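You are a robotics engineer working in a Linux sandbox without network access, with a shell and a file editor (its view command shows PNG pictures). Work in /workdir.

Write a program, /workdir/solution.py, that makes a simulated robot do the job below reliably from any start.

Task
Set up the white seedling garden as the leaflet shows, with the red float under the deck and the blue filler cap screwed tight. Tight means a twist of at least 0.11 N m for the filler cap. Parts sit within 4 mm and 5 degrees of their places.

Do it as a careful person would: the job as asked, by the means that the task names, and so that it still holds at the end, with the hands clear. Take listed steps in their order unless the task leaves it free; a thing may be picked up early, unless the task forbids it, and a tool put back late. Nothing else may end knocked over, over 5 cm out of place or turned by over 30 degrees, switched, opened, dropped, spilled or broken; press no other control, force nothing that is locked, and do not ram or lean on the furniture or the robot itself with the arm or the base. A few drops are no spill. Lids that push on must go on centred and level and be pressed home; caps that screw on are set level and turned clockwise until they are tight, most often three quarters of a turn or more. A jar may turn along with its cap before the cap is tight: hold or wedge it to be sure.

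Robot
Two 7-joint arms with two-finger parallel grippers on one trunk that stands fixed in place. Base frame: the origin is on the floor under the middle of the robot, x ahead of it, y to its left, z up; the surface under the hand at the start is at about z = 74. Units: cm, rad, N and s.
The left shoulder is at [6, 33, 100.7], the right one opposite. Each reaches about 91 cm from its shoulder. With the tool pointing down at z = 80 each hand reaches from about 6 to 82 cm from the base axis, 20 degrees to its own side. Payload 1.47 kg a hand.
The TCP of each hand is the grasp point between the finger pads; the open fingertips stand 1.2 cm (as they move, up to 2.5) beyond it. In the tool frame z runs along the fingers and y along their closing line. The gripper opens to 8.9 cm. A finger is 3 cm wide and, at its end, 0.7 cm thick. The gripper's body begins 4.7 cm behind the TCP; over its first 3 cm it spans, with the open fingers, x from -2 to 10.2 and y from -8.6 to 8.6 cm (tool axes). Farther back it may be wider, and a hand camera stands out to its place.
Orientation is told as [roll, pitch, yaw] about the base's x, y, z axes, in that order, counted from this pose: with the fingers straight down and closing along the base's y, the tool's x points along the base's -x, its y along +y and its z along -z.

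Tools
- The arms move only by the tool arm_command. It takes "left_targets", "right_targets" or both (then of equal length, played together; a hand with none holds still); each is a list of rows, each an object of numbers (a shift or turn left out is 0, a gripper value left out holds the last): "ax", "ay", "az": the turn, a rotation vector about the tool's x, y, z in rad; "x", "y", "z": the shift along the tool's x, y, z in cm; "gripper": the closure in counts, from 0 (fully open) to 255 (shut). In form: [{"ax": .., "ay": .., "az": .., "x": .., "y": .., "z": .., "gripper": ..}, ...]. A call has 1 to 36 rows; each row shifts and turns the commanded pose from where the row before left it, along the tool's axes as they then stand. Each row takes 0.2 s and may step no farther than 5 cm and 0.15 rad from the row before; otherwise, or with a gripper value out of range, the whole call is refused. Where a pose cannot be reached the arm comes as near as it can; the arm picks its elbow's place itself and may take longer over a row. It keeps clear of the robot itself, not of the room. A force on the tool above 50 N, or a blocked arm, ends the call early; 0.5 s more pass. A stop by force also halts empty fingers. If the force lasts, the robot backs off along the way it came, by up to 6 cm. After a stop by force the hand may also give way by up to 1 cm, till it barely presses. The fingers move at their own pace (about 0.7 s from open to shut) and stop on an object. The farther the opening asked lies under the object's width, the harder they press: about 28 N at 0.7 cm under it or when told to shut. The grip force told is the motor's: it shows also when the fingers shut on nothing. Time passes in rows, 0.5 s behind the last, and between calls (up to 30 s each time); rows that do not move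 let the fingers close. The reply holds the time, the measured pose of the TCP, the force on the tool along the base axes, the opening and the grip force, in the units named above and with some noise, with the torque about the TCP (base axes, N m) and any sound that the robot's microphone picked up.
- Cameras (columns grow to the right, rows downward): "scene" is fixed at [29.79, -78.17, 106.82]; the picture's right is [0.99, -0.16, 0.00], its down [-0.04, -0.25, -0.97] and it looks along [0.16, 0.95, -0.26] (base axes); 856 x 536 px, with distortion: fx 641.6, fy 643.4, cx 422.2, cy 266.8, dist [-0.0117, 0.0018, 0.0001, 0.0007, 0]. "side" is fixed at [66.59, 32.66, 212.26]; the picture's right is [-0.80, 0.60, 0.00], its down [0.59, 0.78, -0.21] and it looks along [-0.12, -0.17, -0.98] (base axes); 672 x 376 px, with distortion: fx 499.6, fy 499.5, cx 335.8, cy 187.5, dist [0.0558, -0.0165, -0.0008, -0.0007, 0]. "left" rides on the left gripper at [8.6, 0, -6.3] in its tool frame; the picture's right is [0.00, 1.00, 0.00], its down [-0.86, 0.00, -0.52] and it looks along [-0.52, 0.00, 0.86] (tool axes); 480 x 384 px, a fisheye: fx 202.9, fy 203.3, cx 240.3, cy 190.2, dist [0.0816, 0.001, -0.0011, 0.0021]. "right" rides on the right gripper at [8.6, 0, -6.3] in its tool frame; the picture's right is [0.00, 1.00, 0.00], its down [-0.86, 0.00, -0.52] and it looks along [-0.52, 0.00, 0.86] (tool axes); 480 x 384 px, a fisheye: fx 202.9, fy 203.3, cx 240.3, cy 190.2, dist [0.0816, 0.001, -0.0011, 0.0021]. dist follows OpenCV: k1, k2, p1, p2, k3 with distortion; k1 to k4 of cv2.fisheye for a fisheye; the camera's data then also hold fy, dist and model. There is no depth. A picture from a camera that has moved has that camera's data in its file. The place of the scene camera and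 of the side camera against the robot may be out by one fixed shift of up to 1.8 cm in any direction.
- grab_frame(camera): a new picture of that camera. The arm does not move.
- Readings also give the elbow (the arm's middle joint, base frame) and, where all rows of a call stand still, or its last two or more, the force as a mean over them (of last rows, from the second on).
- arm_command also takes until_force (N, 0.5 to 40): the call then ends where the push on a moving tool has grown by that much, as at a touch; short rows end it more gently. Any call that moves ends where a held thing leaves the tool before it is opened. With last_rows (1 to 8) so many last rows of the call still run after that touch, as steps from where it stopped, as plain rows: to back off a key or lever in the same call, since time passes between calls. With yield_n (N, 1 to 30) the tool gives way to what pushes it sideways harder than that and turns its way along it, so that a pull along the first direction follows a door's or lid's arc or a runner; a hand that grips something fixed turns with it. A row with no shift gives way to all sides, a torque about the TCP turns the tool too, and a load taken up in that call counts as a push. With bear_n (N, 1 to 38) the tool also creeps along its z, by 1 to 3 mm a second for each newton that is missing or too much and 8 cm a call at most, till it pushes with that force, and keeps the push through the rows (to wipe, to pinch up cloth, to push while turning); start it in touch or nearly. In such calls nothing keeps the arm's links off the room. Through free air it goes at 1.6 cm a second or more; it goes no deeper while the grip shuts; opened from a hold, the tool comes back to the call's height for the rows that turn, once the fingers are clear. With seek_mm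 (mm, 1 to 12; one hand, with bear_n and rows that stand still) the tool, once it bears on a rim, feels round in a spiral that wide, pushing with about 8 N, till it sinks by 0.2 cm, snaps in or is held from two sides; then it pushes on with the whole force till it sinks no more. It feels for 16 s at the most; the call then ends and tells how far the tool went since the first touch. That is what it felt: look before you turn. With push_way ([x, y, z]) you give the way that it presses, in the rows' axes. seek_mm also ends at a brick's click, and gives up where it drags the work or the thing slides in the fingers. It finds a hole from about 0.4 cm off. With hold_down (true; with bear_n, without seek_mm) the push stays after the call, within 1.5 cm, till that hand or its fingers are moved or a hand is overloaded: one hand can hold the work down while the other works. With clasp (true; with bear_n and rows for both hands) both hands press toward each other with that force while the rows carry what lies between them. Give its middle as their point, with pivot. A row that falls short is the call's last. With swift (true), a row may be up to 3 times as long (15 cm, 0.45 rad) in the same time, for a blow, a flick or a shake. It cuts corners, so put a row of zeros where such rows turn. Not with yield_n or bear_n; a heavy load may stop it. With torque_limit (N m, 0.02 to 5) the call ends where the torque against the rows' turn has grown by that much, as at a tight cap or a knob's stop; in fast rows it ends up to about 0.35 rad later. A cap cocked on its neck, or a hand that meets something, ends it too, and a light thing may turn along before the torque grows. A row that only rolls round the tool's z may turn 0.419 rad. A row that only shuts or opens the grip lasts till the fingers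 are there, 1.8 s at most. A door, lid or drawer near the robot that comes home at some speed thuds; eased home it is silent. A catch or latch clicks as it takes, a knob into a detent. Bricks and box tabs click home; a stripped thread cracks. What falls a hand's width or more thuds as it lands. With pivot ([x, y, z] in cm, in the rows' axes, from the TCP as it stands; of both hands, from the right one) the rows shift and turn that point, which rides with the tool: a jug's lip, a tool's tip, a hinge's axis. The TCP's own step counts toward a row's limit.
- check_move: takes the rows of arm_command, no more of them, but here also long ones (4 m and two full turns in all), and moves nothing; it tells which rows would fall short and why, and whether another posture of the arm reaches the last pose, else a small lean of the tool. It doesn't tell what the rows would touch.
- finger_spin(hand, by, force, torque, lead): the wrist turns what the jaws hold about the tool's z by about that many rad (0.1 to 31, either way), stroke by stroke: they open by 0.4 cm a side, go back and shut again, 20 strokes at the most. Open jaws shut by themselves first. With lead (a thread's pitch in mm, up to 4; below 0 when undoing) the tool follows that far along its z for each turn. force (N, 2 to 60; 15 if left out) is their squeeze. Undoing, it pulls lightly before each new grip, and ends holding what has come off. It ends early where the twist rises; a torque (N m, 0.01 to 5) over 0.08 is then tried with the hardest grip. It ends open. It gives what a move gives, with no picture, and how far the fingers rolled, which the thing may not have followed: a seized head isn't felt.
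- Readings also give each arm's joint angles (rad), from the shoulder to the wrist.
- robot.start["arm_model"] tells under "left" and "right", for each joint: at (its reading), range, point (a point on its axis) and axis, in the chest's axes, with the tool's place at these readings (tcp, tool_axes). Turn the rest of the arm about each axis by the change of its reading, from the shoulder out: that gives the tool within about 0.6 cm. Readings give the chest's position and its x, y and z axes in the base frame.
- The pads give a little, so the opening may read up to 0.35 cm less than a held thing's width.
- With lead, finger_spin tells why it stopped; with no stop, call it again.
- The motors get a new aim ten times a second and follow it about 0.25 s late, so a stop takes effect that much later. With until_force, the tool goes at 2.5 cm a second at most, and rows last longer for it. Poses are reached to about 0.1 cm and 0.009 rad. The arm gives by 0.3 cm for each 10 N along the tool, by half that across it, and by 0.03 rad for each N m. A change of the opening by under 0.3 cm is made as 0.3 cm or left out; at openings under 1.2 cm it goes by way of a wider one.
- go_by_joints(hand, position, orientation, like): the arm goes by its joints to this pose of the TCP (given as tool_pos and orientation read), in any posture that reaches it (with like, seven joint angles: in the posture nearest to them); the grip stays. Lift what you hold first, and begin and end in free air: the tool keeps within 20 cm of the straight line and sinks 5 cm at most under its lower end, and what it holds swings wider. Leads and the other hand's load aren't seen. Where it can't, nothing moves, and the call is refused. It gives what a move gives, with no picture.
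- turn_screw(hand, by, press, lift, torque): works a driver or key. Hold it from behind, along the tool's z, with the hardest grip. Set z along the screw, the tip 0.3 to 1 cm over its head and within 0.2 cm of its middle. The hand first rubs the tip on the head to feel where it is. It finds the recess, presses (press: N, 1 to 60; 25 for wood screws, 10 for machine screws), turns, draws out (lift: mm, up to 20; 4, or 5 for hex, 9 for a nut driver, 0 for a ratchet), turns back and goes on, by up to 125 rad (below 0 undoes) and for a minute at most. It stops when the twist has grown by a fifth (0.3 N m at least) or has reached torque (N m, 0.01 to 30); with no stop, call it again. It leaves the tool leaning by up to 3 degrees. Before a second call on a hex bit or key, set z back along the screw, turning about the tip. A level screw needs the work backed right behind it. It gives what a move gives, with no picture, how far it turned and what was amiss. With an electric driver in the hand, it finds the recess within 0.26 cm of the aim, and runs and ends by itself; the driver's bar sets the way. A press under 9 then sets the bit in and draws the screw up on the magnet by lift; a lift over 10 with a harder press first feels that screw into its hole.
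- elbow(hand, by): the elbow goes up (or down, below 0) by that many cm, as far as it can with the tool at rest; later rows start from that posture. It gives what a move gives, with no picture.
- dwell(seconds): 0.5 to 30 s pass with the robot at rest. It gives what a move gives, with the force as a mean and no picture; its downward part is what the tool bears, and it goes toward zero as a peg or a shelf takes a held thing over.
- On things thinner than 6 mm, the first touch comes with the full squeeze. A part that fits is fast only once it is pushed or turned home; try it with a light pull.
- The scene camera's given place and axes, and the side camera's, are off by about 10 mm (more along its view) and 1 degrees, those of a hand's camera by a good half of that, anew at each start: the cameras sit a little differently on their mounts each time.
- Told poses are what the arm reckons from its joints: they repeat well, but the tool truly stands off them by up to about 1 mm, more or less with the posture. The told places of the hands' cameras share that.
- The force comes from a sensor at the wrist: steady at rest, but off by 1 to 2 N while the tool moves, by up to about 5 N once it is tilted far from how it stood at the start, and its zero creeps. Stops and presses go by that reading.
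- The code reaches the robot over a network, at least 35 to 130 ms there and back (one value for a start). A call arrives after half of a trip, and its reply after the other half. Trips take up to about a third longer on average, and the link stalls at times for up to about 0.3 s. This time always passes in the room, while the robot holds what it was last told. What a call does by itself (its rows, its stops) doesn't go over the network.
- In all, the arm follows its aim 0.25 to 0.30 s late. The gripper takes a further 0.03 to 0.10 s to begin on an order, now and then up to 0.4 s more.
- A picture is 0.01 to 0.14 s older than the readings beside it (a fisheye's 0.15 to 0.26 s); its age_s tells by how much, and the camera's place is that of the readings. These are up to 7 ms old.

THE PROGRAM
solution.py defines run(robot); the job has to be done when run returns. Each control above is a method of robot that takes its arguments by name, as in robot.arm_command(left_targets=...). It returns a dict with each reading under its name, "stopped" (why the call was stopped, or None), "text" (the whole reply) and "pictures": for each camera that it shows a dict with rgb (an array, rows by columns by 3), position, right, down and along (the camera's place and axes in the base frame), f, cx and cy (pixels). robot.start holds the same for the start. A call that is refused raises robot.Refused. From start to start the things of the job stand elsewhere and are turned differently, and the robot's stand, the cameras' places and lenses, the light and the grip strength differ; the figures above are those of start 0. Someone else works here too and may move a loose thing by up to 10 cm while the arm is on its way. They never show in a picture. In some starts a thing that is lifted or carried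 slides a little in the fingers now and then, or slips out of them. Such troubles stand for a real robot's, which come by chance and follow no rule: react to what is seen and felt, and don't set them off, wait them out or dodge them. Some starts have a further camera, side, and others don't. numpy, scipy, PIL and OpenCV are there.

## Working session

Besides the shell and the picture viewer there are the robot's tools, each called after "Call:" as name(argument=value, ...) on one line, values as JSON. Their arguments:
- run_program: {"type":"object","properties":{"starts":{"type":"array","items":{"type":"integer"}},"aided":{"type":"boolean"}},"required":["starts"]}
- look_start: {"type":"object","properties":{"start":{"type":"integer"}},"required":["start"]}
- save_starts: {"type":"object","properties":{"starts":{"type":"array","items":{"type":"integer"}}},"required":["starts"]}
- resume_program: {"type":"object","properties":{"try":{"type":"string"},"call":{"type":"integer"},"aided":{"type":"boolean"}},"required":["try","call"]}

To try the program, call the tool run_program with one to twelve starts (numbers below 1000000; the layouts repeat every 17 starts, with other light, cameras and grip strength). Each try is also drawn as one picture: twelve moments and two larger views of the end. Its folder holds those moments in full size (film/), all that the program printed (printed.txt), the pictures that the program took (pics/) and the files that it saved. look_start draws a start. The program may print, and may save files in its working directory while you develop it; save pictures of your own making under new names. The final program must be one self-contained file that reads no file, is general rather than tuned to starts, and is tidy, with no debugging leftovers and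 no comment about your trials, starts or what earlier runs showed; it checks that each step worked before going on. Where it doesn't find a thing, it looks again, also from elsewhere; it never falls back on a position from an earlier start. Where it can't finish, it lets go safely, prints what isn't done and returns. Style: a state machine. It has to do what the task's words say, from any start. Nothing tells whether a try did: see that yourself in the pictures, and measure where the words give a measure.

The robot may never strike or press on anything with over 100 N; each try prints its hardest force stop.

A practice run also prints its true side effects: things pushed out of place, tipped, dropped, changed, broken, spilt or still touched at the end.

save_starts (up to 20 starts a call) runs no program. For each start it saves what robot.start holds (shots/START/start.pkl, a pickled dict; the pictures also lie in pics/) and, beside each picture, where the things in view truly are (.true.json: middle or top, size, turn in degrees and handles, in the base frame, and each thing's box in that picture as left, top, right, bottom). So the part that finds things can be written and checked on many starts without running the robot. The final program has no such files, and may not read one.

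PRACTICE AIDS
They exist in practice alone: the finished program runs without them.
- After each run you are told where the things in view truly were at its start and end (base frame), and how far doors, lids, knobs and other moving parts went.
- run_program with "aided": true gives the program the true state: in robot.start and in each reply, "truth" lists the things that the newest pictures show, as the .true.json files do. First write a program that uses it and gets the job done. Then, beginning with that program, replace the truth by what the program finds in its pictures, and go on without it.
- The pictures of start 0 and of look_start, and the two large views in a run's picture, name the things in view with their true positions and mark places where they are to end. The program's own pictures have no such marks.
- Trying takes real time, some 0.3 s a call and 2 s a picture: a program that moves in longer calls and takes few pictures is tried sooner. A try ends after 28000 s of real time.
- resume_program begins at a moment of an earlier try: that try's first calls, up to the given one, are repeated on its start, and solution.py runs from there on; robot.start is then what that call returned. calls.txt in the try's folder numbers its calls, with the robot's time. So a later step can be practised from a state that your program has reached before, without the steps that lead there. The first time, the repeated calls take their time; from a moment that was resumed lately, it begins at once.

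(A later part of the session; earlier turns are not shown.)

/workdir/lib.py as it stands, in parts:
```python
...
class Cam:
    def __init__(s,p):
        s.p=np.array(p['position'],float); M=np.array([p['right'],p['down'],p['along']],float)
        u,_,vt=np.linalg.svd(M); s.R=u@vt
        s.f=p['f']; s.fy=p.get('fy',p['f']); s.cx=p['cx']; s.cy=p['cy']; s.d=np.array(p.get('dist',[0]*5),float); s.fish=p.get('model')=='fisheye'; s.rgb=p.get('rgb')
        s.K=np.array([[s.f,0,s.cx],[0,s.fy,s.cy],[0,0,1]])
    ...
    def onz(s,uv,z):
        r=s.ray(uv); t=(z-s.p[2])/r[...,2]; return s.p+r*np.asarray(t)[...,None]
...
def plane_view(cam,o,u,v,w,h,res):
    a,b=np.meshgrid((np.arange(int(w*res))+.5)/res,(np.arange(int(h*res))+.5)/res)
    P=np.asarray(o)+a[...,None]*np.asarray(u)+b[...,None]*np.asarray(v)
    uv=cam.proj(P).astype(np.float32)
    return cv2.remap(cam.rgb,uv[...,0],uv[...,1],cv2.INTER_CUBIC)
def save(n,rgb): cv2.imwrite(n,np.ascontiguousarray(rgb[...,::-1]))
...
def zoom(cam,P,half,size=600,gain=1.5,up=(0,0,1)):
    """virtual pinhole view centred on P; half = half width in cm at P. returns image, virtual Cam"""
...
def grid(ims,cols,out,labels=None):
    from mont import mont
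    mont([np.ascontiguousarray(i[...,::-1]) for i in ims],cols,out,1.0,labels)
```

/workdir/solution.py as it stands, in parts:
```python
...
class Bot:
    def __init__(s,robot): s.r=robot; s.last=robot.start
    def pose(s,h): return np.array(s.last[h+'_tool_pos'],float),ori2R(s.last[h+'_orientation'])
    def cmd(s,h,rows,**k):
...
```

View /workdir/v/a.png

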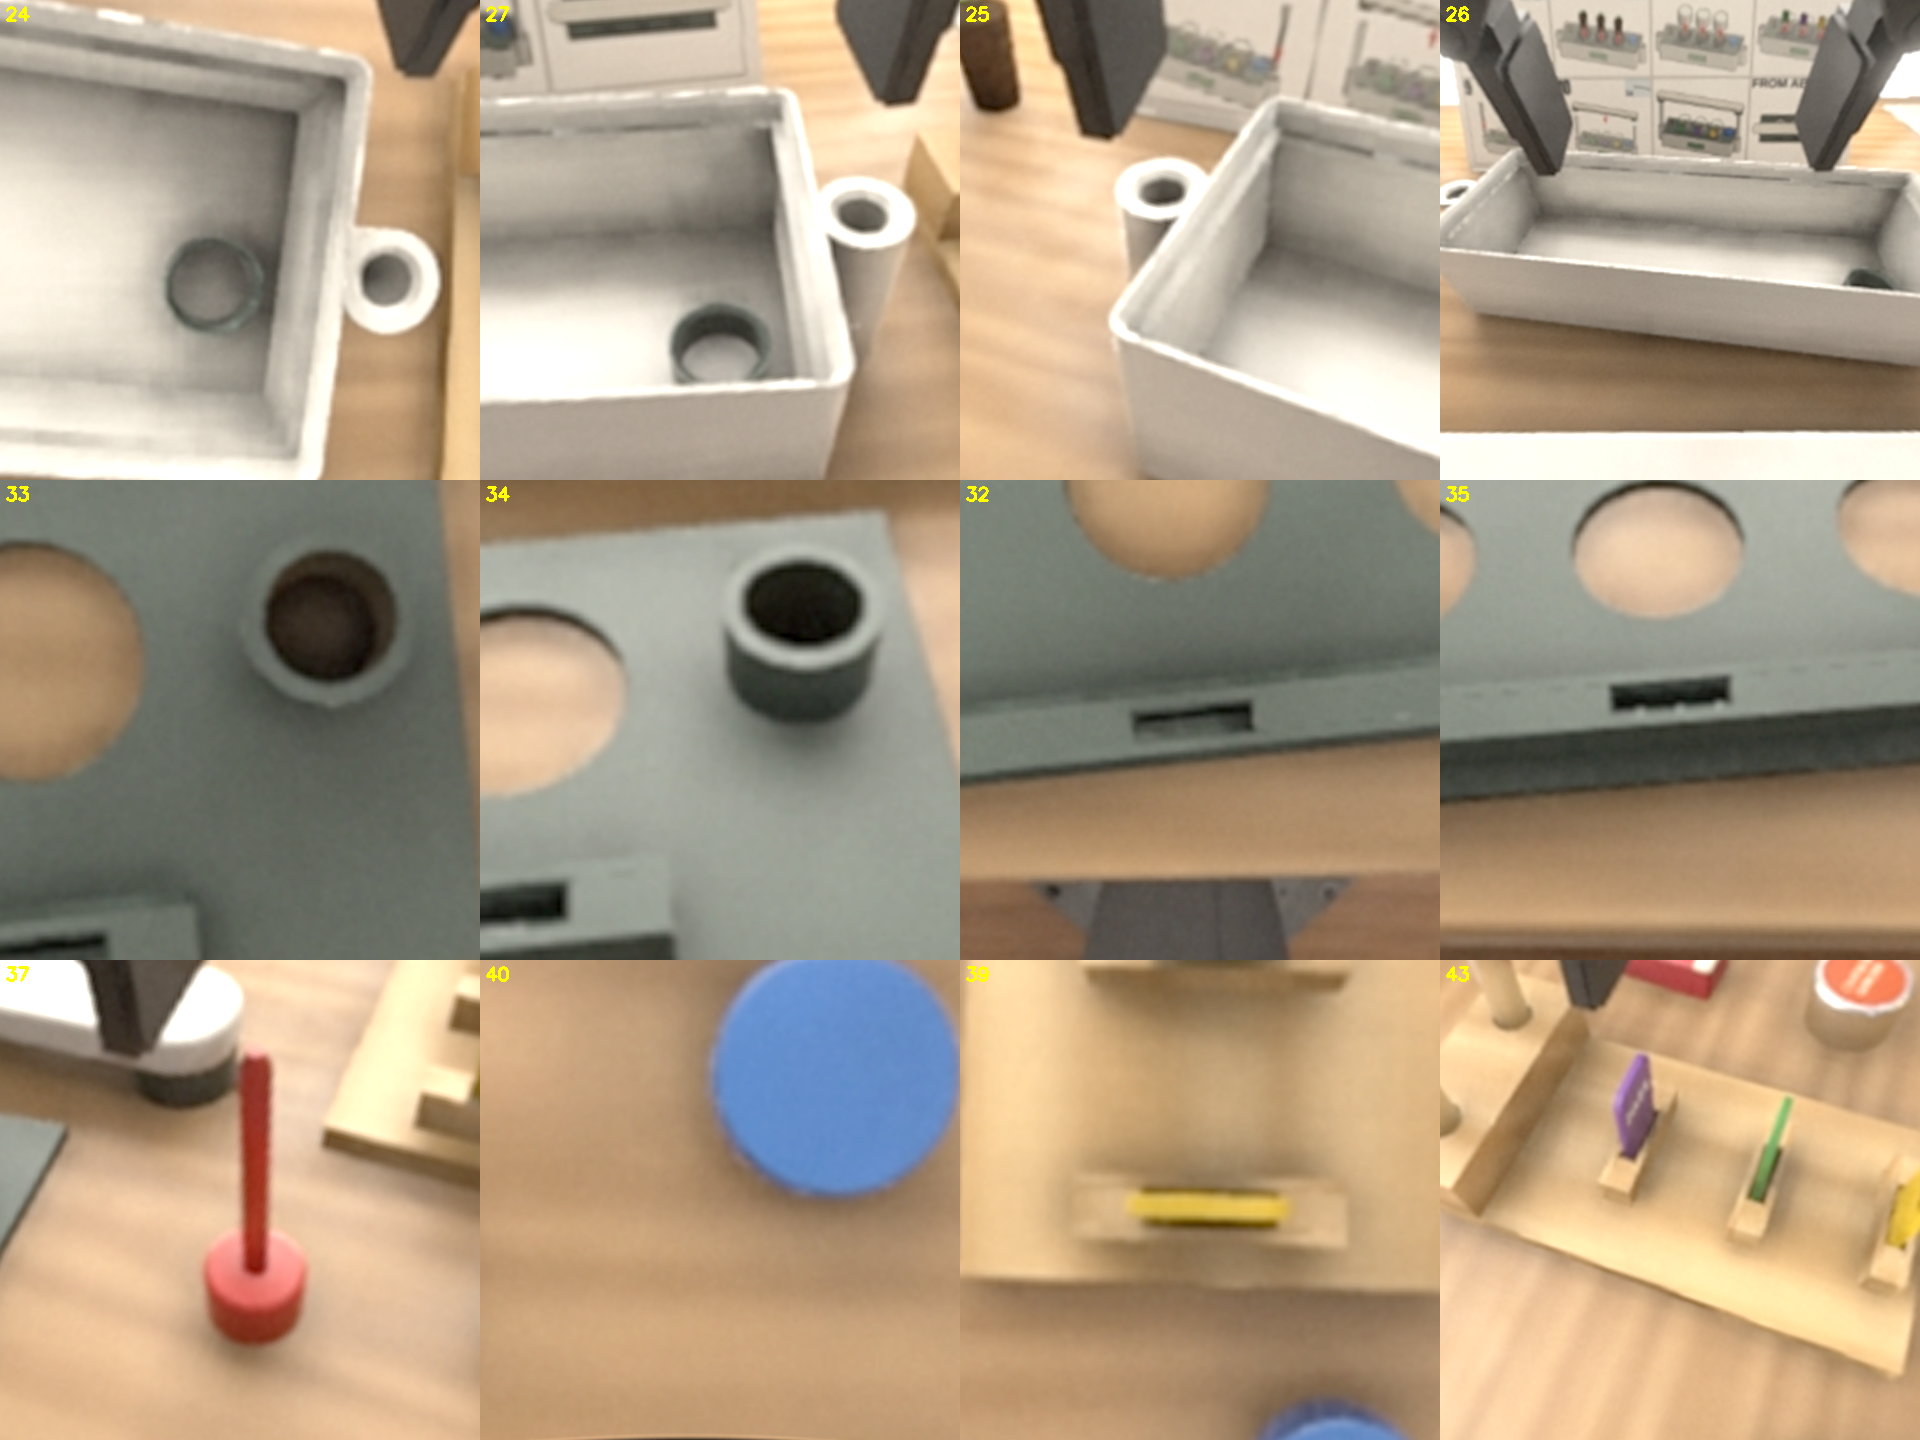

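```bash
cd /workdir; python3 -c "
from lib import *
L=pickle.load(open('runs/004_start0/log.pkl','rb'))
C=[Cam(l[2]) for l in L]
sp=[(25,[49.4,26,76.5],4),(52,[39.5,22.6,76.5],4),(53,[38.5,22.6,76.5],4.5),(31,[39.5,22.6,76.5],4),(54,[31.8,20.7,77],3.5),(55,[31.8,20.7,77],3.5),(31,[31.8,20.7,77],3.5),(56,[36.8,22.6,76.5],4),(56,[41.7,18.4,76.5],4),(55,[41.7,18.4,76.5],4),(57,[53.8,37.8,76.5],4),(48,[50,-26,77],7)]
sp[-1]=(46,[49,-26,77],6)
grid([zoom(C[i],p,h,450)[0] for i,p,h in sp],4,'v/a.png',[s[0] for s in sp])
"
```

```text
(no output)
```

View /workdir/v/a.png

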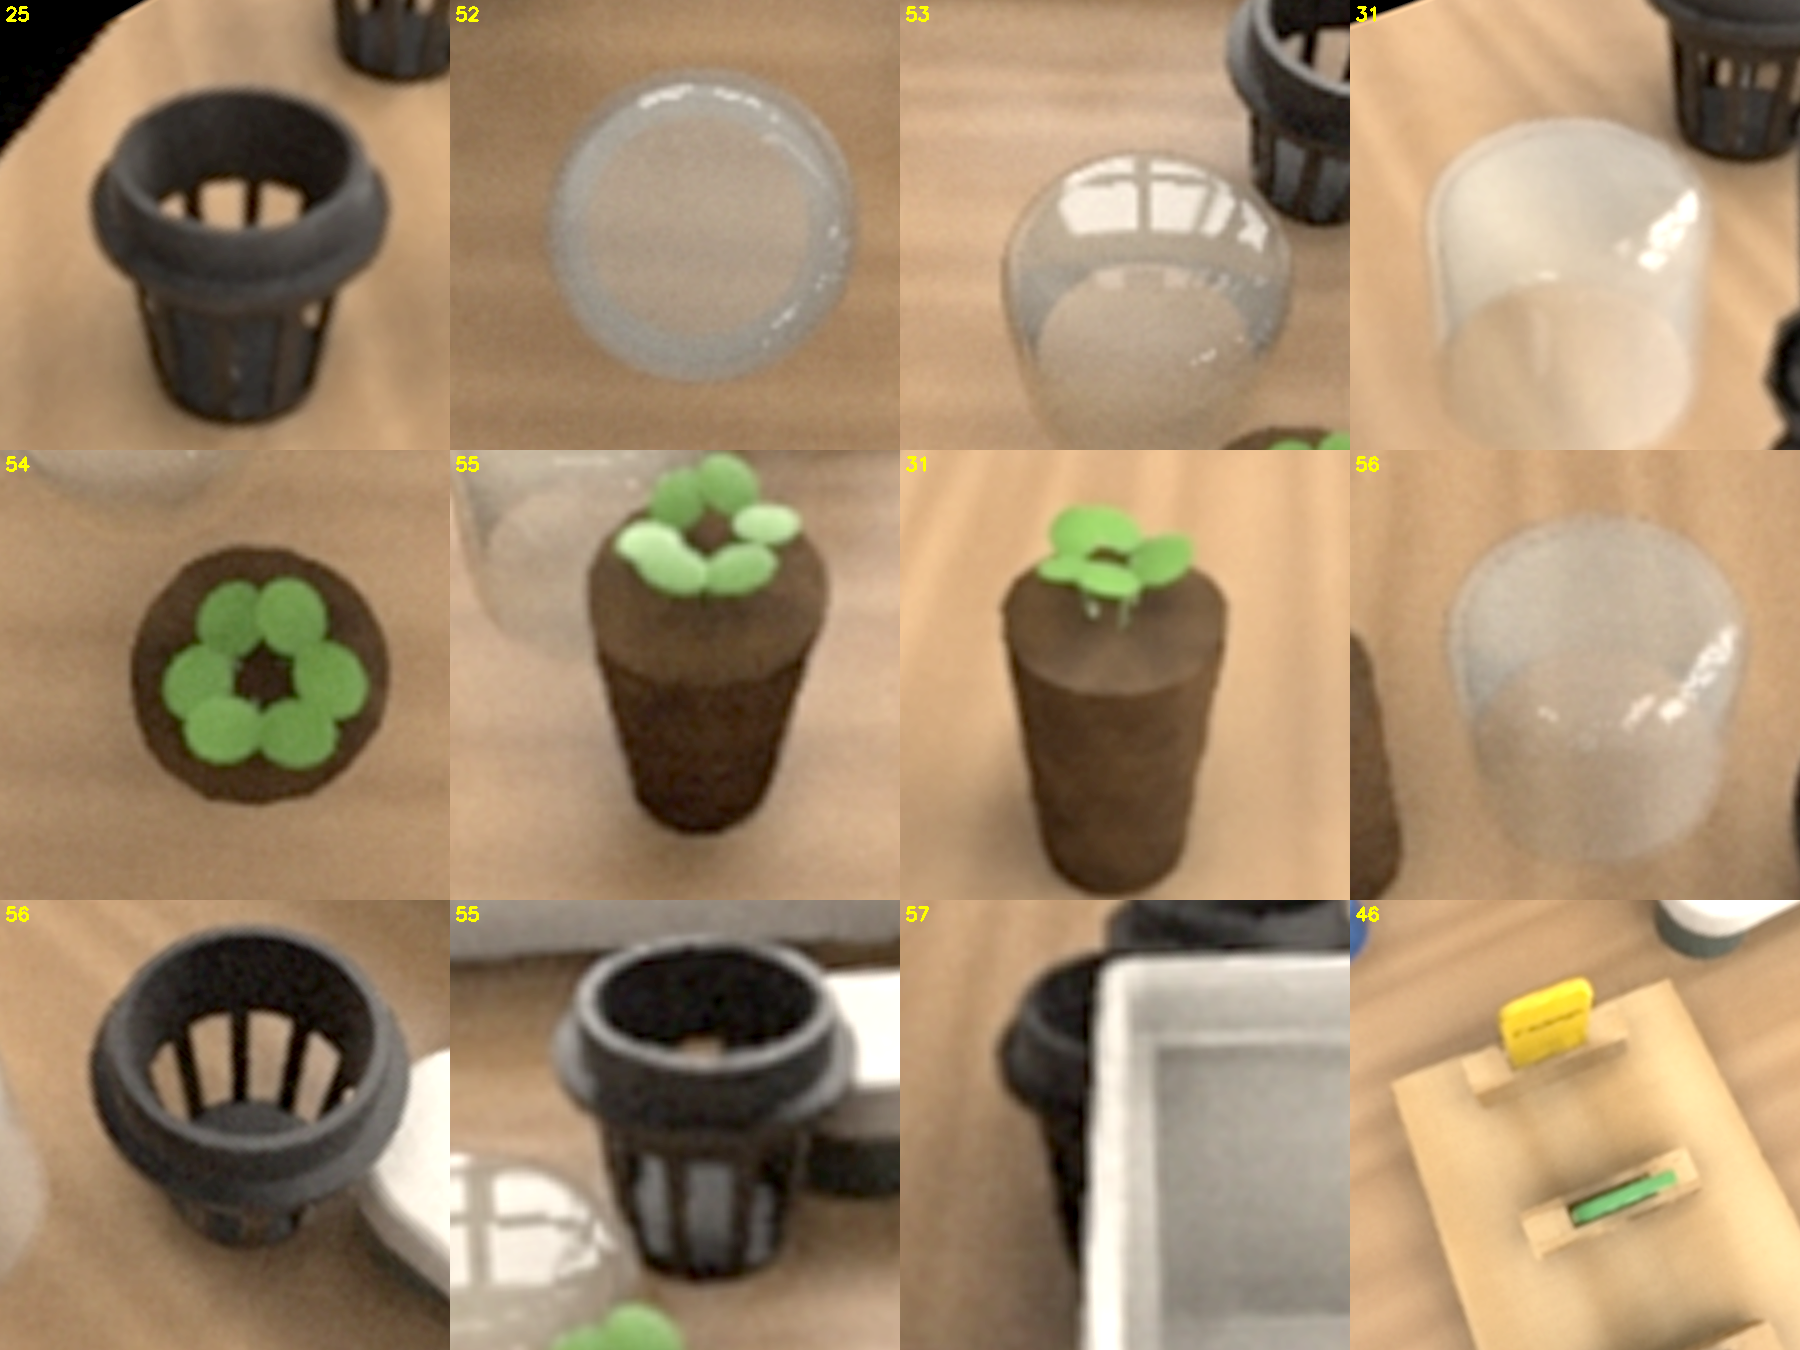

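```bash
cd /workdir
mkdir -p src; cat > src/a_head.py <<'E'
"""Assemble the seedling garden as its leaflet shows.

A state machine takes the leaflet's steps in order: float, deck, filler cap, net cups, plugs,
domes, markers, posts, lamp bar. Parts are found and measured by fitting their shapes to the
hand cameras' pictures, and each step is checked before the next begins. Units: cm, rad, N.
"""
import time

import cv2
import numpy as np
from scipy import ndimage
from scipy.spatial.transform import Rotation

TABLE = 74.0
UP = np.array([0.0, 0.0, 1.0])
TOOL_DOWN = np.diag([-1.0, 1.0, -1.0])
HANDS = ("left", "right")


class Setback(Exception):
    """A step went wrong in a way that another attempt may mend."""


# ---------------------------------------------------------------- poses (4 x 4 matrices)

def turn(vector):
    """The rotation matrix of a rotation vector."""
    return cv2.Rodrigues(np.asarray(vector, float))[0]


def turn_of(matrix):
    """The rotation vector of a rotation matrix or pose."""
    return Rotation.from_matrix(matrix[:3, :3]).as_rotvec()


def pose(position=(0, 0, 0), rotation=None):
    out = np.eye(4)
    out[:3, 3] = position
    if rotation is not None:
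        out[:3, :3] = rotation
    return out


def upright(x, y, z, yaw=0.0):
    return pose((x, y, z), turn((0, 0, yaw)))


def nudge(six):
    """The pose of three shifts and a rotation vector."""
    return pose(six[:3], turn(six[3:]))


def inverse(frame):
    return pose(-frame[:3, :3].T @ frame[:3, 3], frame[:3, :3].T)


def carry(frame, points):
    return np.asarray(points, float) @ frame[:3, :3].T + frame[:3, 3]


def raised(frame, height):
    return pose((0, 0, height)) @ frame


def yaw_of(frame):
    return float(np.arctan2(frame[1, 0], frame[0, 0]))


def lean_of(frame):
    return float(np.arccos(np.clip(frame[2, 2], -1, 1)))


def wrap(angle, period=2 * np.pi):
    return (angle + period / 2) % period - period / 2


def norm(vectors):
    return np.linalg.norm(vectors, axis=-1)


def unit(vectors):
    return vectors / (norm(vectors)[..., None] + 1e-12)


E
cat > src/b_shape.py <<'E'
# ---------------------------------------------------------------- shapes as sampled edges

def circle(radius, x=0.0, y=0.0, count=40):
    angle = np.arange(count) * 2 * np.pi / count
    return np.c_[x + radius * np.cos(angle), y + radius * np.sin(angle)]


def oblong(length, width, x=0.0, y=0.0, corner=0.0):
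    """A rectangle's outline, anticlockwise, with rounded corners."""
    points = []
    for k, (sx, sy) in enumerate(((1, 1), (-1, 1), (-1, -1), (1, -1))):
        steps = np.linspace(0.02, 0.98, 3 + int(4 * corner)) if corner else np.array([0.5])
        angle = (k + steps) * np.pi / 2
        points.append(np.c_[x + sx * (length / 2 - corner) + corner * np.cos(angle),
                            y + sy * (width / 2 - corner) + corner * np.sin(angle)])
    return np.vstack(points)


class Edges:
    """Points on a shape's edges, each with its tangent and the normals of its two faces.

    An edge counts where it is on the shape's outline; a painted one wherever its first face
    shows. key names the colour that is expected on the inner side of the edge.
    """

    def __init__(self, key, starts, ends, first, second, painted=False, spacing=0.4):
        counts = np.maximum(1, np.round(norm(ends - starts) / spacing).astype(int))
        index = np.repeat(np.arange(len(starts)), counts)
        share = np.concatenate([(np.arange(n) + 0.5) / n for n in counts])[:, None]
        self.key, self.painted = key, painted
        self.points = starts[index] + share * (ends - starts)[index]
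        self.tangents = unit(ends - starts)[index]
        self.first, self.second = first[index], second[index]

    def seen_from(self, eye):
        """The visible points, their tangents and the ways that lead out of the key colour."""
        one = np.sum(self.first * (eye - self.points), axis=1) > 0
        two = np.sum(self.second * (eye - self.points), axis=1) > 0
        keep = one if self.painted else one != two
        outward = self.second if self.painted else self.first + self.second
        return self.points[keep], self.tangents[keep], outward[keep]


def loft(key, rings, hole=False, spacing=0.4):
    """The edges of a solid, or of a hole, through outlines at rising heights."""
    grid = np.array([np.c_[outline, np.full(len(outline), z)] for outline, z in rings])
    ahead = np.roll(grid, -1, axis=1)
    sides = unit(np.cross(ahead[:-1] - grid[:-1], grid[1:] - grid[:-1])) * (-1 if hole else 1)
    lid = np.broadcast_to(UP, grid[:1].shape)
    faces = np.concatenate([-lid, sides, lid])
    groups = [(grid, ahead, faces[:-1], faces[1:])]
    if not hole:
        groups.append((grid[:-1], grid[1:], np.roll(sides, 1, axis=1), sides))
    columns = [np.vstack([group[k].reshape(-1, 3) for group in groups]) for k in range(4)]
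    return Edges(key, *columns, spacing=spacing)


def prism(key, outline, low, high, **options):
    return loft(key, [(outline, low), (outline, high)], **options)


def lathe(key, profile, x=0.0, y=0.0, **options):
    return loft(key, [(circle(radius, x, y), z) for radius, z in profile], **options)


def painted(key, outline, z, spacing=0.25):
    """A level outline, seen from above, that has the key colour inside."""
    starts = np.c_[outline, np.full(len(outline), z)]
    ends = np.roll(starts, -1, axis=0)
    return Edges(key, starts, ends, np.broadcast_to(UP, starts.shape),
                 unit(np.cross(ends - starts, UP)), painted=True, spacing=spacing)


E
cat > vis0.py <<'E'
exec(open('src/a_head.py').read()); exec(open('src/b_shape.py').read())
import pickle
from scipy.optimize import least_squares
def ori2R(o): return Rotation.from_euler('xyz',o).as_matrix()@TOOL_DOWN
def K(name,c):
    r,g,b=np.moveaxis(np.log(np.maximum(c,0)+6),-1,0); l=(r+g+b)/3
    return {'deck':lambda:2*(g-r)-0.6*l,'dark':lambda:-l,'white':lambda:(b-r)+0.3*l,'light':lambda:l,'red':lambda:2*r-g-b-np.maximum(g-b,0),'blue':lambda:b-r,'clear':lambda:2*(b-r),'grey':lambda:2*(b-r),
      'green':lambda:2*g-r-b+(g-r),'purple':lambda:2*(b-g),'yellow':lambda:2*(g-b)+(g-r)}[name]()
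class View:
    def __init__(s,hand,rd,p):
        s.hand=hand; M=np.array([p['right'],p['down'],p['along']],float).T; u,_,vt=np.linalg.svd(M)
        s.told=pose(p['position'],u@vt); s.p=p; s.rgb=p['rgb']; s.img=cv2.GaussianBlur(p['rgb'].astype(np.float32),(0,0),0.6); s.fix=np.eye(4)
        if hand in HANDS: s.tool=pose(rd[hand+'_tool_pos'],ori2R(rd[hand+'_orientation'])); s.w=rd[hand+'_gripper_width']
        s.rd=rd; s.f=np.array([p['f'],p['fy']]); s.c=np.array([p['cx'],p['cy']]); s.d=np.array(p['dist']); s.fish=p['model']=='fisheye'
    @property
    def cam(s): return s.told@s.fix
    def proj(s,P,cam=None):
        cam=s.cam if cam is None else cam
        q=(P-cam[:3,3])@cam[:3,:3]; d=s.d
        if s.fish:
            r=np.hypot(q[...,0],q[...,1])+1e-9; t=np.arctan2(r,q[...,2]); t2=t*t
            return s.c+s.f*q[...,:2]*(t*(1+t2*(d[0]+t2*(d[1]+t2*(d[2]+t2*d[3]))))/r)[...,None]
        x=q[...,0]/q[...,2]; y=q[...,1]/q[...,2]; r2=x*x+y*y; k=1+r2*(d[0]+r2*d[1])
        return s.c+s.f*np.stack([x*k+2*d[2]*x*y+d[3]*(r2+2*x*x),y*k+d[2]*(r2+2*y*y)+2*d[3]*x*y],-1)
    def libcam(s):
        import lib
        c=s.cam; return lib.Cam({**s.p,'position':c[:3,3],'right':c[:3,0],'down':c[:3,1],'along':c[:3,2]})
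    def valid(s,uv):
        if not s.fish: return (uv>8).all(1)&(uv<np.array(s.rgb.shape[1::-1])-8).all(1)
        ok=(norm(uv-s.c)<228)&(uv[:,1]>8)&(uv[:,1]<325)
        if getattr(s,'nofing',True): ok&=~((uv[:,1]>228)&(abs(abs(uv[:,0]-240)-85-(uv[:,1]-228)*.55)<22+(uv[:,1]-228)*.45))
        return ok
def search(v,P,T,O,key,reach,thr=0.15):
    uv=v.proj(P); t=unit(v.proj(P+.01*T)-uv); n=np.c_[t[:,1],-t[:,0]]
    n*=np.sign(np.sum(n*(v.proj(P+.01*O)-uv),1))[:,None]
    s=np.arange(-reach-2.5,reach+2.6,.5)
    pr=0
    for a in (-1,0,1):
        xy=(uv[:,None]+s[None,:,None]*n[:,None]+a*t[:,None]).astype(np.float32)
        pr=pr+cv2.remap(v.img,xy[...,0],xy[...,1],cv2.INTER_CUBIC)/3
    g=norm(pr[:,2:]-pr[:,:-2]); k=K(key,pr); step=k[:,1:-9]-k[:,9:-1]; g=g[:,3:-3]
    pk=(g[:,1:-1]>=g[:,:-2])&(g[:,1:-1]>g[:,2:])&(step>thr)&(g[:,1:-1]>2.5)
    so=s[5:-5]; sc=pk*np.minimum(step,1.0)*np.sqrt(g[:,1:-1])*np.exp(-.5*(so/reach)**2)
    j=sc.argmax(1); i=np.arange(len(j)); a,b,c=g[i,j],g[i,j+1],g[i,j+2]
    off=so[j]+.25*(a-c)/np.minimum(a-2*b+c,-1e-6)
    return uv+off[:,None]*n,n,(sc[i,j]>0)&v.valid(uv)
def measure(items,par,free,reaches=(8,5,3,2,2),prior={},verbose=True):
    """items(par)-> list of (view, campose, objpose, [Edges]); geometry may depend on par (same sample counts)"""
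    par=dict(par)
    for reach in reaches:
        C=[]
        for a,(v,cam,T,E) in enumerate(items(par)):
            v.fix=inverse(v.told)@cam; eye=carry(inverse(T),cam[:3,3])
            for b,e in enumerate(E):
                one=np.sum(e.first*(eye-e.points),1)>0; two=np.sum(e.second*(eye-e.points),1)>0
                keep=np.flatnonzero(one if e.painted else one!=two)
                if not len(keep): continue
                O=e.second if e.painted else e.first+e.second
                tg,n,ok=search(v,carry(T,e.points[keep]),e.tangents[keep]@T[:3,:3].T,O[keep]@T[:3,:3].T,e.key,reach)
                C.append((a,b,keep[ok],tg[ok],n[ok],len(e.points)))
        def res(x,split=False):
            it=items({**par,**dict(zip(free,x))}); out=[]
            for a,b,k,tg,n,N in C:
                v,cam,T,E=it[a]; pts=E[b].points
                if len(pts)!=N: out.append(np.full(len(k),3.)); continue
                out.append(np.sum((v.proj(carry(T,pts[k]),cam)-tg)*n,1))
            if split: return out
            return np.concatenate(out+[[(x[free.index(k)]-m)/s*.3 for k,(m,s) in prior.items() if k in free]])
        r=least_squares(res,[par[k] for k in free],loss='cauchy',f_scale=max(.4,reach/5),diff_step=None,x_scale='jac',max_nfev=12)
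        par.update(zip(free,r.x))
    if verbose:
        o=res(r.x,True); it=items(par)
        print(' '.join(f'{k}={par[k]:.3f}' for k in free))
        print('per view mad:',[round(float(np.median(abs(np.concatenate([x for x,c in zip(o,C) if c[0]==a]+[[0]])))),2) for a in range(len(it))],'n',len(r.fun))
    for v,cam,T,E in items(par): v.fix=inverse(v.told)@cam
    return par
def overlay(v,T,E,P,half,size=450,gain=1.5):
    import lib
    im,vc=lib.zoom(v.libcam(),P,half,size,gain); im=im.copy()
    for e in E:
        p,_,_=e.seen_from(carry(inverse(T),v.cam[:3,3]))
        for u in vc.proj(carry(T,p)):
            if np.all(abs(u)<5000): cv2.circle(im,(int(round(u[0]*16)),int(round(u[1]*16))),14,(255,0,255),-1,cv2.LINE_AA,4)
    return im
def loadlog(f): return [View(*l) for l in pickle.load(open(f,'rb'))]
def FIX(p,h): return nudge([p[h+str(i)] for i in range(6)])
def fixed(E_fun):
    return E_fun
E
python3 -c "
from lib import *
L=pickle.load(open('runs/004_start0/log.pkl','rb'))
c=Cam(L[32][2]); a=np.radians(-85); u=np.array([np.cos(a),np.sin(a),0]); w=np.array([-np.sin(a),np.cos(a),0])
im=plane_view(c,np.array([33.3,-1.2,74.3])-16*u+7*w,u,-w,32,14,40).copy()
im=np.clip(im*1.6,0,255).astype(np.uint8)
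for x in range(0,33): cv2.line(im,(x*40,270),(x*40,290),(255,0,0) if x%4 else (0,0,255),1)
for y in range(0,15): cv2.line(im,(630,y*40),(650,y*40),(255,0,0),1)
save('v/a.png',im)
"
```

```text
(no output)
```

View /workdir/v/a.png

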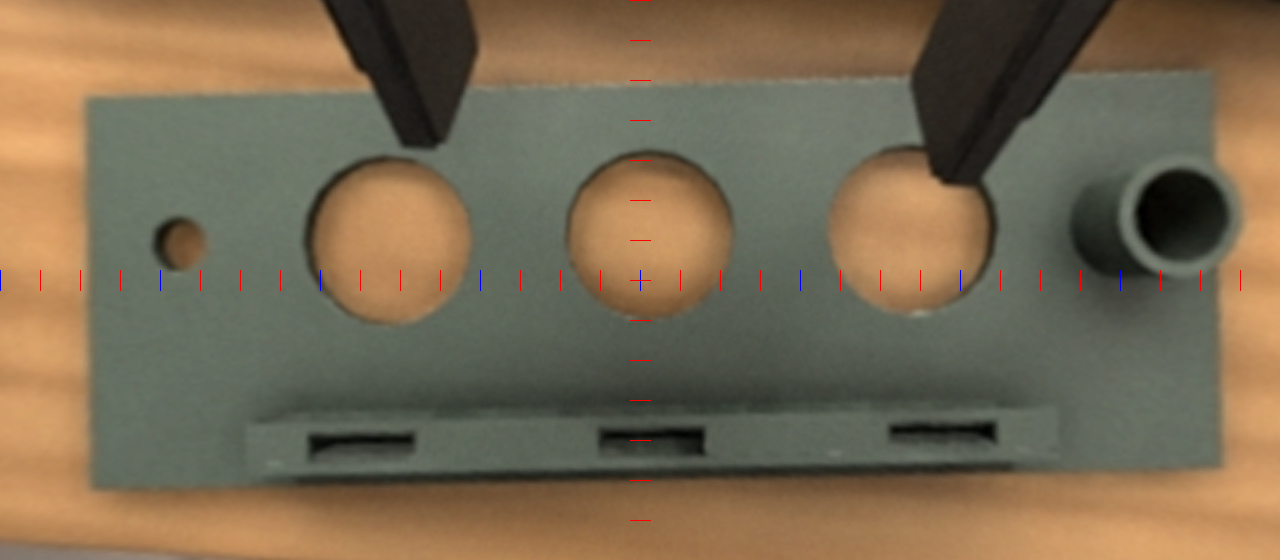

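```bash
cd /workdir; cat > m1.py <<'E'
from vis0 import *
import lib
V=loadlog('runs/004_start0/log.pkl')
def deck(p):
    E=[prism('deck',oblong(p['L'],p['W']),0,p['t'])]
    for x in (-1,0,1): E.append(prism('deck',circle(p['hr'],x*p['hx'],p['hy']),0,p['t'],hole=True))
    E.append(prism('deck',circle(p['sr'],p['sx'],p['sy'],16),0,p['t'],hole=True))
    E.append(painted('dark',circle(p['nr'],p['nx'],p['ny'],24),p['nz']))
    for x in (-1,0,1): E.append(painted('dark',oblong(p['kl'],p['kw'],x*p['kx'],p['ky']),p['kz']))
    return E
p=dict(L=29.3,W=10.3,t=.3,hr=2.15,hx=6.8,hy=1,sr=.65,sx=-12.2,sy=1,nr=1.1,nx=12.2,ny=1,nz=2.2,kl=2.6,kw=.6,kx=6.8,ky=-4,kz=1.5,x=33.3,y=-1.2,a=np.radians(-85),z=74)
for h in HANDS:
    for i in range(6): p[h+str(i)]=0.
ids=[3,6,9,12,15,18,21,29,31,32,33,34,35,36,37,38,39,45,47]
def items(p):
    E=deck(p); T=upright(p['x'],p['y'],p['z'],p['a'])
    return [(V[i],V[i].told@FIX(p,V[i].hand),T,E) for i in ids]
R=['right%d'%i for i in range(6)]
p=measure(items,p,R+['x','y','a'],(10,8,5,3))
G='L W t hr hx hy sr sx sy nr nx ny nz kl kw kx ky kz z'.split()
p=measure(items,p,R+['x','y','a']+G,(4,3,2,2))
pickle.dump(p,open('p004.pkl','wb'))
it=items(p)
lib.grid([overlay(it[k][0],it[k][2],it[k][3],carry(it[k][2],P),h,600) for k,P,h in [(11,[10,-1,1],6),(13,[-9,-1,1],7),(9,[0,-2,1],5)]],3,'v/a.png')
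E
time python3 m1.py
```

```text
right0=0.137 right1=-0.204 right2=-0.536 right3=-0.009 right4=0.005 right5=0.018 x=33.343 y=-1.227 a=-1.480
per view mad: [0.5, 0.44, 0.46, 0.42, 0.42, 0.45, 0.42, 1.22, 0.74, 0.72, 0.71, 0.54, 0.54, 0.6, 0.43, 0.58, 0.72, 0.93, 0.69] n 6263
right0=0.134 right1=-0.161 right2=-0.653 right3=-0.009 right4=0.005 right5=0.017 x=33.292 y=-1.225 a=-1.480 L=29.276 W=10.284 t=0.433 hr=2.160 hx=6.808 hy=1.199 sr=0.693 sx=-12.200 sy=1.217 nr=1.058 nx=12.211 ny=1.180 nz=2.185 kl=2.489 kw=0.597 kx=6.801 ky=-3.783 kz=1.877 z=74.017
per view mad: [0.38, 0.25, 0.3, 0.3, 0.26, 0.24, 0.29, 0.28, 0.28, 0.27, 0.24, 0.21, 0.21, 0.24, 0.3, 0.15, 0.27, 0.58, 0.18] n 6418
real	0m16.019s
user	0m20.347s
sys	0m0.486s
```

View /workdir/v/a.png

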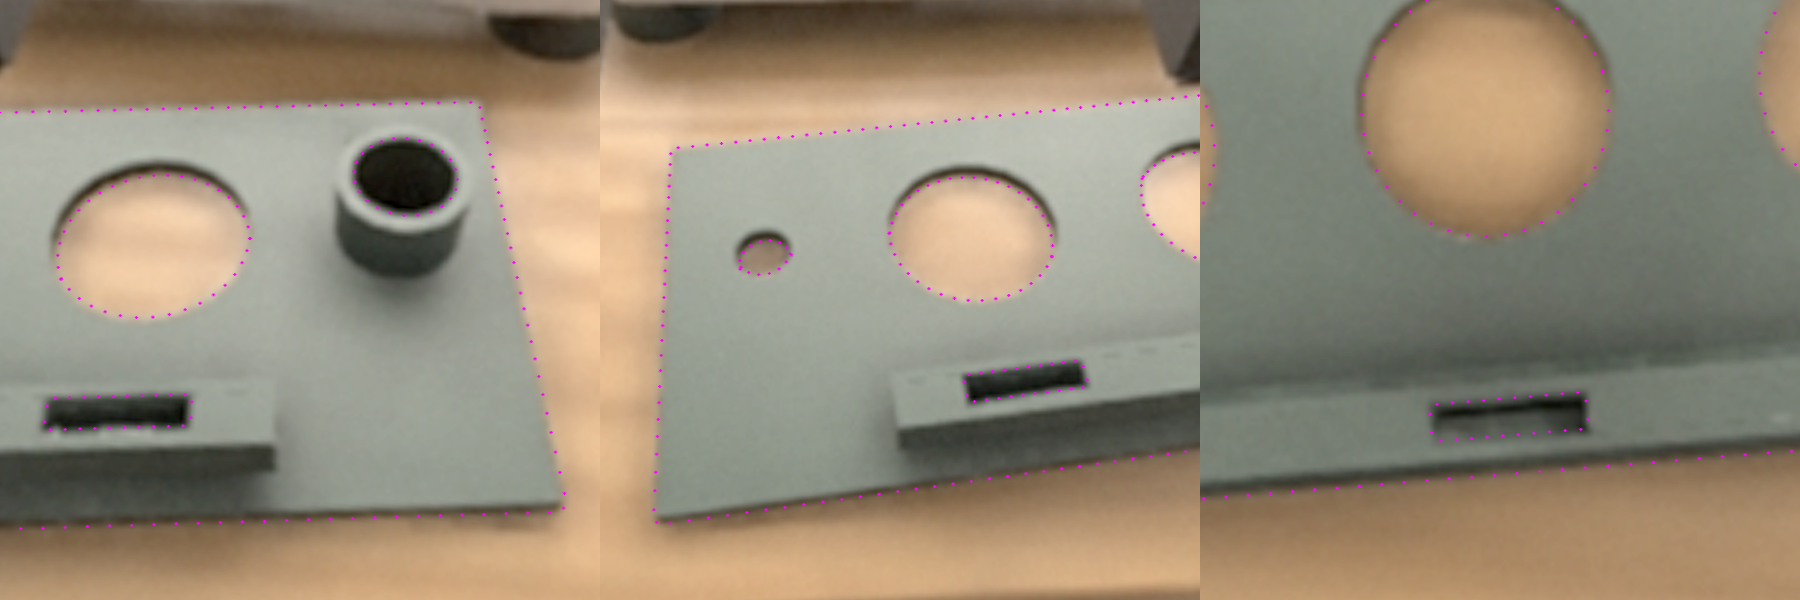

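```bash
cd /workdir; cat > m2.py <<'E'
from vis0 import *
import lib
V=loadlog('runs/004_start0/log.pkl'); p0=pickle.load(open('p004.pkl','rb'))
for v in V:
    if v.hand=='right': v.fix=FIX(p0,'right')
ims=[]
def job(name,model,p,ids,G,show,reach=(6,4,3,2,2),pre=['x','y']):
    def items(p):
        E=model(p); T=upright(p['x'],p['y'],74,p.get('a',0))
        return [(V[i],V[i].told@FIX(p0,'right'),T,E) for i in ids]
    print(name); p=measure(items,p,pre,(8,5),verbose=False); p=measure(items,p,pre+G.split(),reach); it=items(p)
    for i,P,h in show: ims.append(overlay(V[i],it[0][2],it[0][3],carry(it[0][2],P),h,450))
def tank(p):
    E=[prism('white',oblong(p['L'],p['W'],corner=.4),0,p['H'])]
    for s in (-1,1):
        E.append(prism('white',circle(p['sr'],s*p['sx'],p['sy'],24),0,p['sz'])); E.append(painted('dark',circle(p['hr'],s*p['sx'],p['sy'],20),p['sz']))
    E.append(prism('dark',circle(p['rr'],p['rx'],p['ry'],24),p['r0'],p['rz']))
    E.append(prism('dark',circle(p['ri'],p['rx'],p['ry'],24),p['r0'],p['rz'],hole=True))
    return E
job('tank',tank,dict(x=57.1,y=-2.5,a=np.radians(82),L=30,W=11,H=7,sr=1.35,sx=16.3,sy=0,sz=6.5,hr=.8,rr=1.7,rx=-12.2,ry=1.2,r0=.3,rz=1.5,ri=1.5),[3,6,9,12,15,18,21,24,25,26,27],'L W H sr sx sy sz hr rr rx ry r0 rz ri',[(24,[-14.5,0,5],5.5),(27,[-14.5,0,5],6),(25,[15,0,5],6)],pre=['x','y','a'])
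def bar(p):
    return [prism('white',oblong(p['L'],p['W'],corner=p['c']),p['z0'],p['z1'])]+[prism('deck',circle(p['r'],s*p['sx'],0,24),0,p['z0']) for s in (-1,1)]
job('bar',bar,dict(x=44.5,y=-1.5,a=np.radians(-90),L=36.5,W=4,c=1.8,z0=1.5,z1=2.8,r=1.6,sx=16.3),[3,6,9,12,15,18,21,24,25,26,27,29,30,34,35,36,37,39,40,41,43],'L W z0 z1 r sx c',[(37,[16,0,1],4),(41,[16,0,1],4),(35,[0,0,1],10)],pre=['x','y','a'])
job('float',lambda p:[lathe('red',[(p['r'],0),(p['r'],p['h'])]),lathe('red',[(p['s'],p['h']),(p['s'],p['H'])])],dict(x=35.6,y=-22.7,r=1.25,h=1.8,s=.3,H=8.2),[28,33,34,37,38,39,40,43,45],'r h s H',[(37,[0,0,4],5)])
c=V[38].libcam(); uv=np.argwhere((V[38].rgb[...,2].astype(int)-V[38].rgb[...,0])>50).mean(0)[::-1]; P=c.onz(uv,76); print(P)
job('cap',lambda p:[lathe('blue',[(p['r'],0),(p['r'],p['h'])])],dict(x=P[0],y=P[1],r=1.75,h=1.8),[28,34,37,38,39,40,41,43,45],'r h',[(34,[0,0,1],3)])
job('cup',lambda p:[lathe('dark',[(p['r0'],0),(p['r1'],p['z1']),(p['r2'],p['z1']),(p['r2'],p['z2']),(p['r3'],p['z2']),(p['r3'],p['H'])])],dict(x=49.4,y=26,r0=1.5,r1=2.0,z1=3.7,r2=2.6,z2=4,r3=2.2,H=5),[21,25,26,30],'r0 r1 z1 r2 z2 r3',[(25,[0,0,3],4),(30,[0,0,3],4)])
job('plug',lambda p:[lathe('dark',[(p['r0'],0),(p['r1'],p['H'])])],dict(x=31.8,y=20.7,r0=1.2,r1=1.65,H=5.2),[31,36,32,35,30],'r0 r1 H',[(36,[0,0,3],4)])
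job('dome',lambda p:[lathe('clear',[(p['r0'],0),(p['r0'],p['H']-.3),(p['r0']-.3,p['H'])])],dict(x=39.5,y=22.6,r0=2.6,H=4.6),[31,36,30,29],'r0 H',[(30,[0,0,3],4)])
lib.grid(ims,4,'v/a.png')
E
time python3 m2.py
```

```text
bash:  1311 Killed                     python3 m2.py

real	0m17.050s
user	0m13.463s
sys	0m5.537s
```

View /workdir/v/a.png

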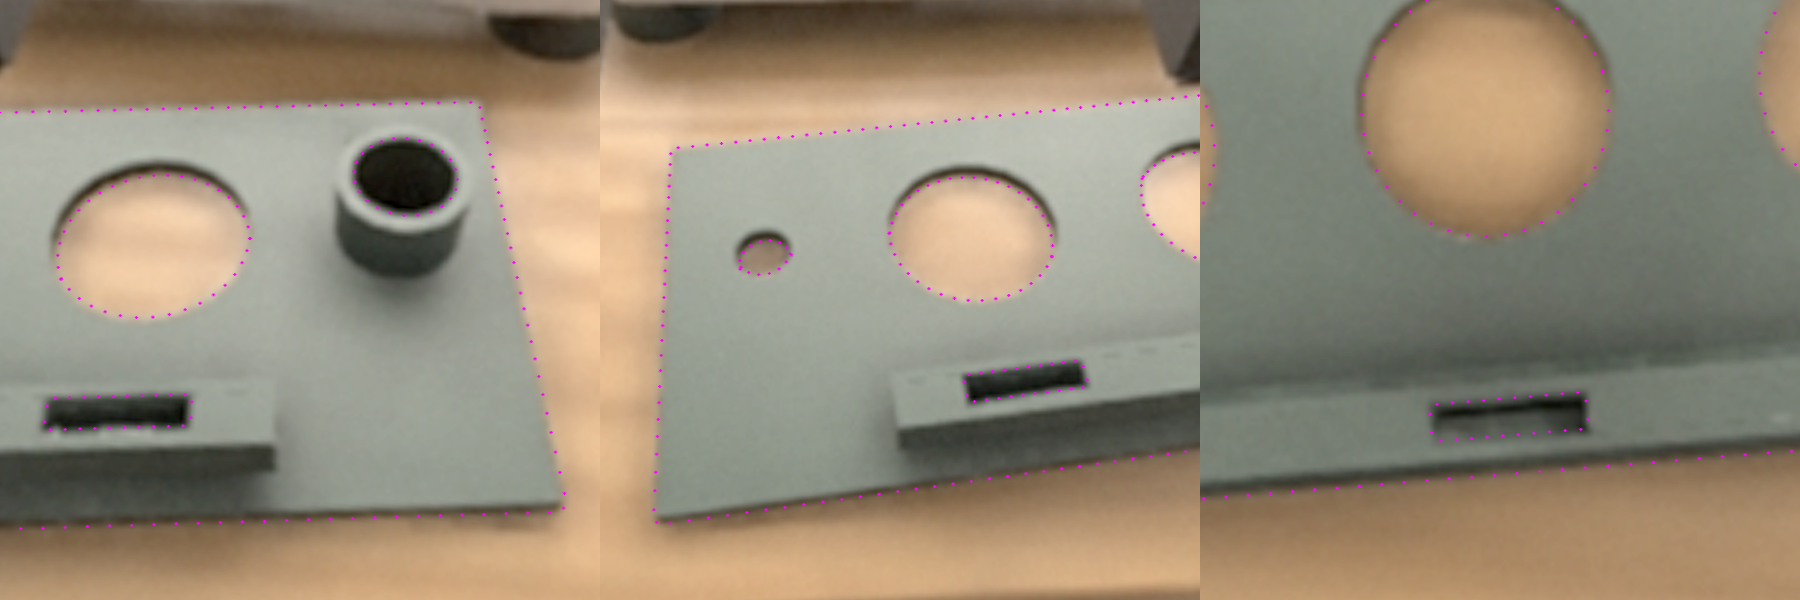

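```bash
cd /workdir; sed -i "s/r=least_squares(res,\[par\[k\] for k in free\],loss='cauchy',f_scale=max(.4,reach\/5),diff_step=None,x_scale='jac',max_nfev=12)/x0=np.array([par[k] for k in free],float); r=least_squares(res,x0,loss='cauchy',f_scale=max(.4,reach\/5),x_scale='jac',max_nfev=12,bounds=(x0-1,x0+1))/" vis0.py
python3 - <<'E'
import re
s=open('/workdir/vis0.py').read()
s=s.replace("import pickle\n","""import pickle
_oi=Edges.__init__; _CN={}
def _ni(self,key,starts,ends,first,second,painted=False,spacing=0.4):
    k=(key,len(starts),painted,_CN.get('i',0)); _CN['i']=_CN.get('i',0)+1
    counts=_CN.setdefault(k,np.maximum(1,np.round(norm(ends-starts)/spacing).astype(int)))
    index=np.repeat(np.arange(len(starts)),counts); share=np.concatenate([(np.arange(n)+0.5)/n for n in counts])[:,None]
    self.key,self.painted=key,painted; self.points=starts[index]+share*(ends-starts)[index]; self.tangents=unit(ends-starts)[index]; self.first,self.second=first[index],second[index]
Edges.__init__=_ni
""",1)
s=s.replace("    par=dict(par)\n","    par=dict(par); _CN.clear(); it0=items\n    def items(p): _CN['i']=0; return it0(p)\n",1)
open('/workdir/vis0.py','w').write(s)
E
time python3 m2.py
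```

```text
tank
x=57.152 y=-2.561 a=1.426 L=29.960 W=10.908 H=7.184 sr=1.397 sx=16.303 sy=0.034 sz=6.552 hr=0.701 rr=1.604 rx=-12.201 ry=1.271 r0=0.662 rz=2.117 ri=1.339
per view mad: [0.25, 0.41, 0.32, 0.35, 0.23, 0.27, 0.17, 0.46, 0.79, 0.72, 0.48] n 2986
bar
x=43.768 y=-1.359 a=-1.579 L=36.383 W=4.185 z0=1.729 z1=2.732 r=1.798 sx=16.319 c=1.926
per view mad: [0.35, 0.3, 0.19, 0.27, 0.34, 0.3, 0.15, 0.24, 0.26, 0.14, 0.07, 0.35, 0.52, 0.44, 0.37, 0.38, 0.29, 0.19, 0.16, 0.12, 0.44] n 3148
float
x=35.601 y=-22.746 r=1.181 h=1.748 s=0.290 H=7.940
per view mad: [0.37, 0.34, 0.57, 0.48, 0.27, 0.2, 0.58, 0.42, 0.28] n 971
[ 37.04156939 -30.21473978  76.        ]
cap
x=37.074 y=-30.383 r=1.764 h=1.765
per view mad: [0.12, 0.15, 0.13, 0.34, 0.21, 0.29, 0.51, 0.19, 0.27] n 385
cup
x=49.298 y=25.849 r0=1.448 r1=2.268 z1=3.450 r2=2.584 z2=4.069 r3=2.106
per view mad: [0.0, 0.36, 0.28, 1.1] n 148
plug
x=31.802 y=20.706 r0=1.266 r1=1.651 H=5.175
per view mad: [0.26, 0.19, 0.09, 0.31, 0.32] n 224
dome
x=39.499 y=22.551 r0=2.466 H=4.265
per view mad: [0.31, 0.48, 0.26, 0.15] n 136
real	0m17.578s
user	0m20.364s
sys	0m0.666s
```

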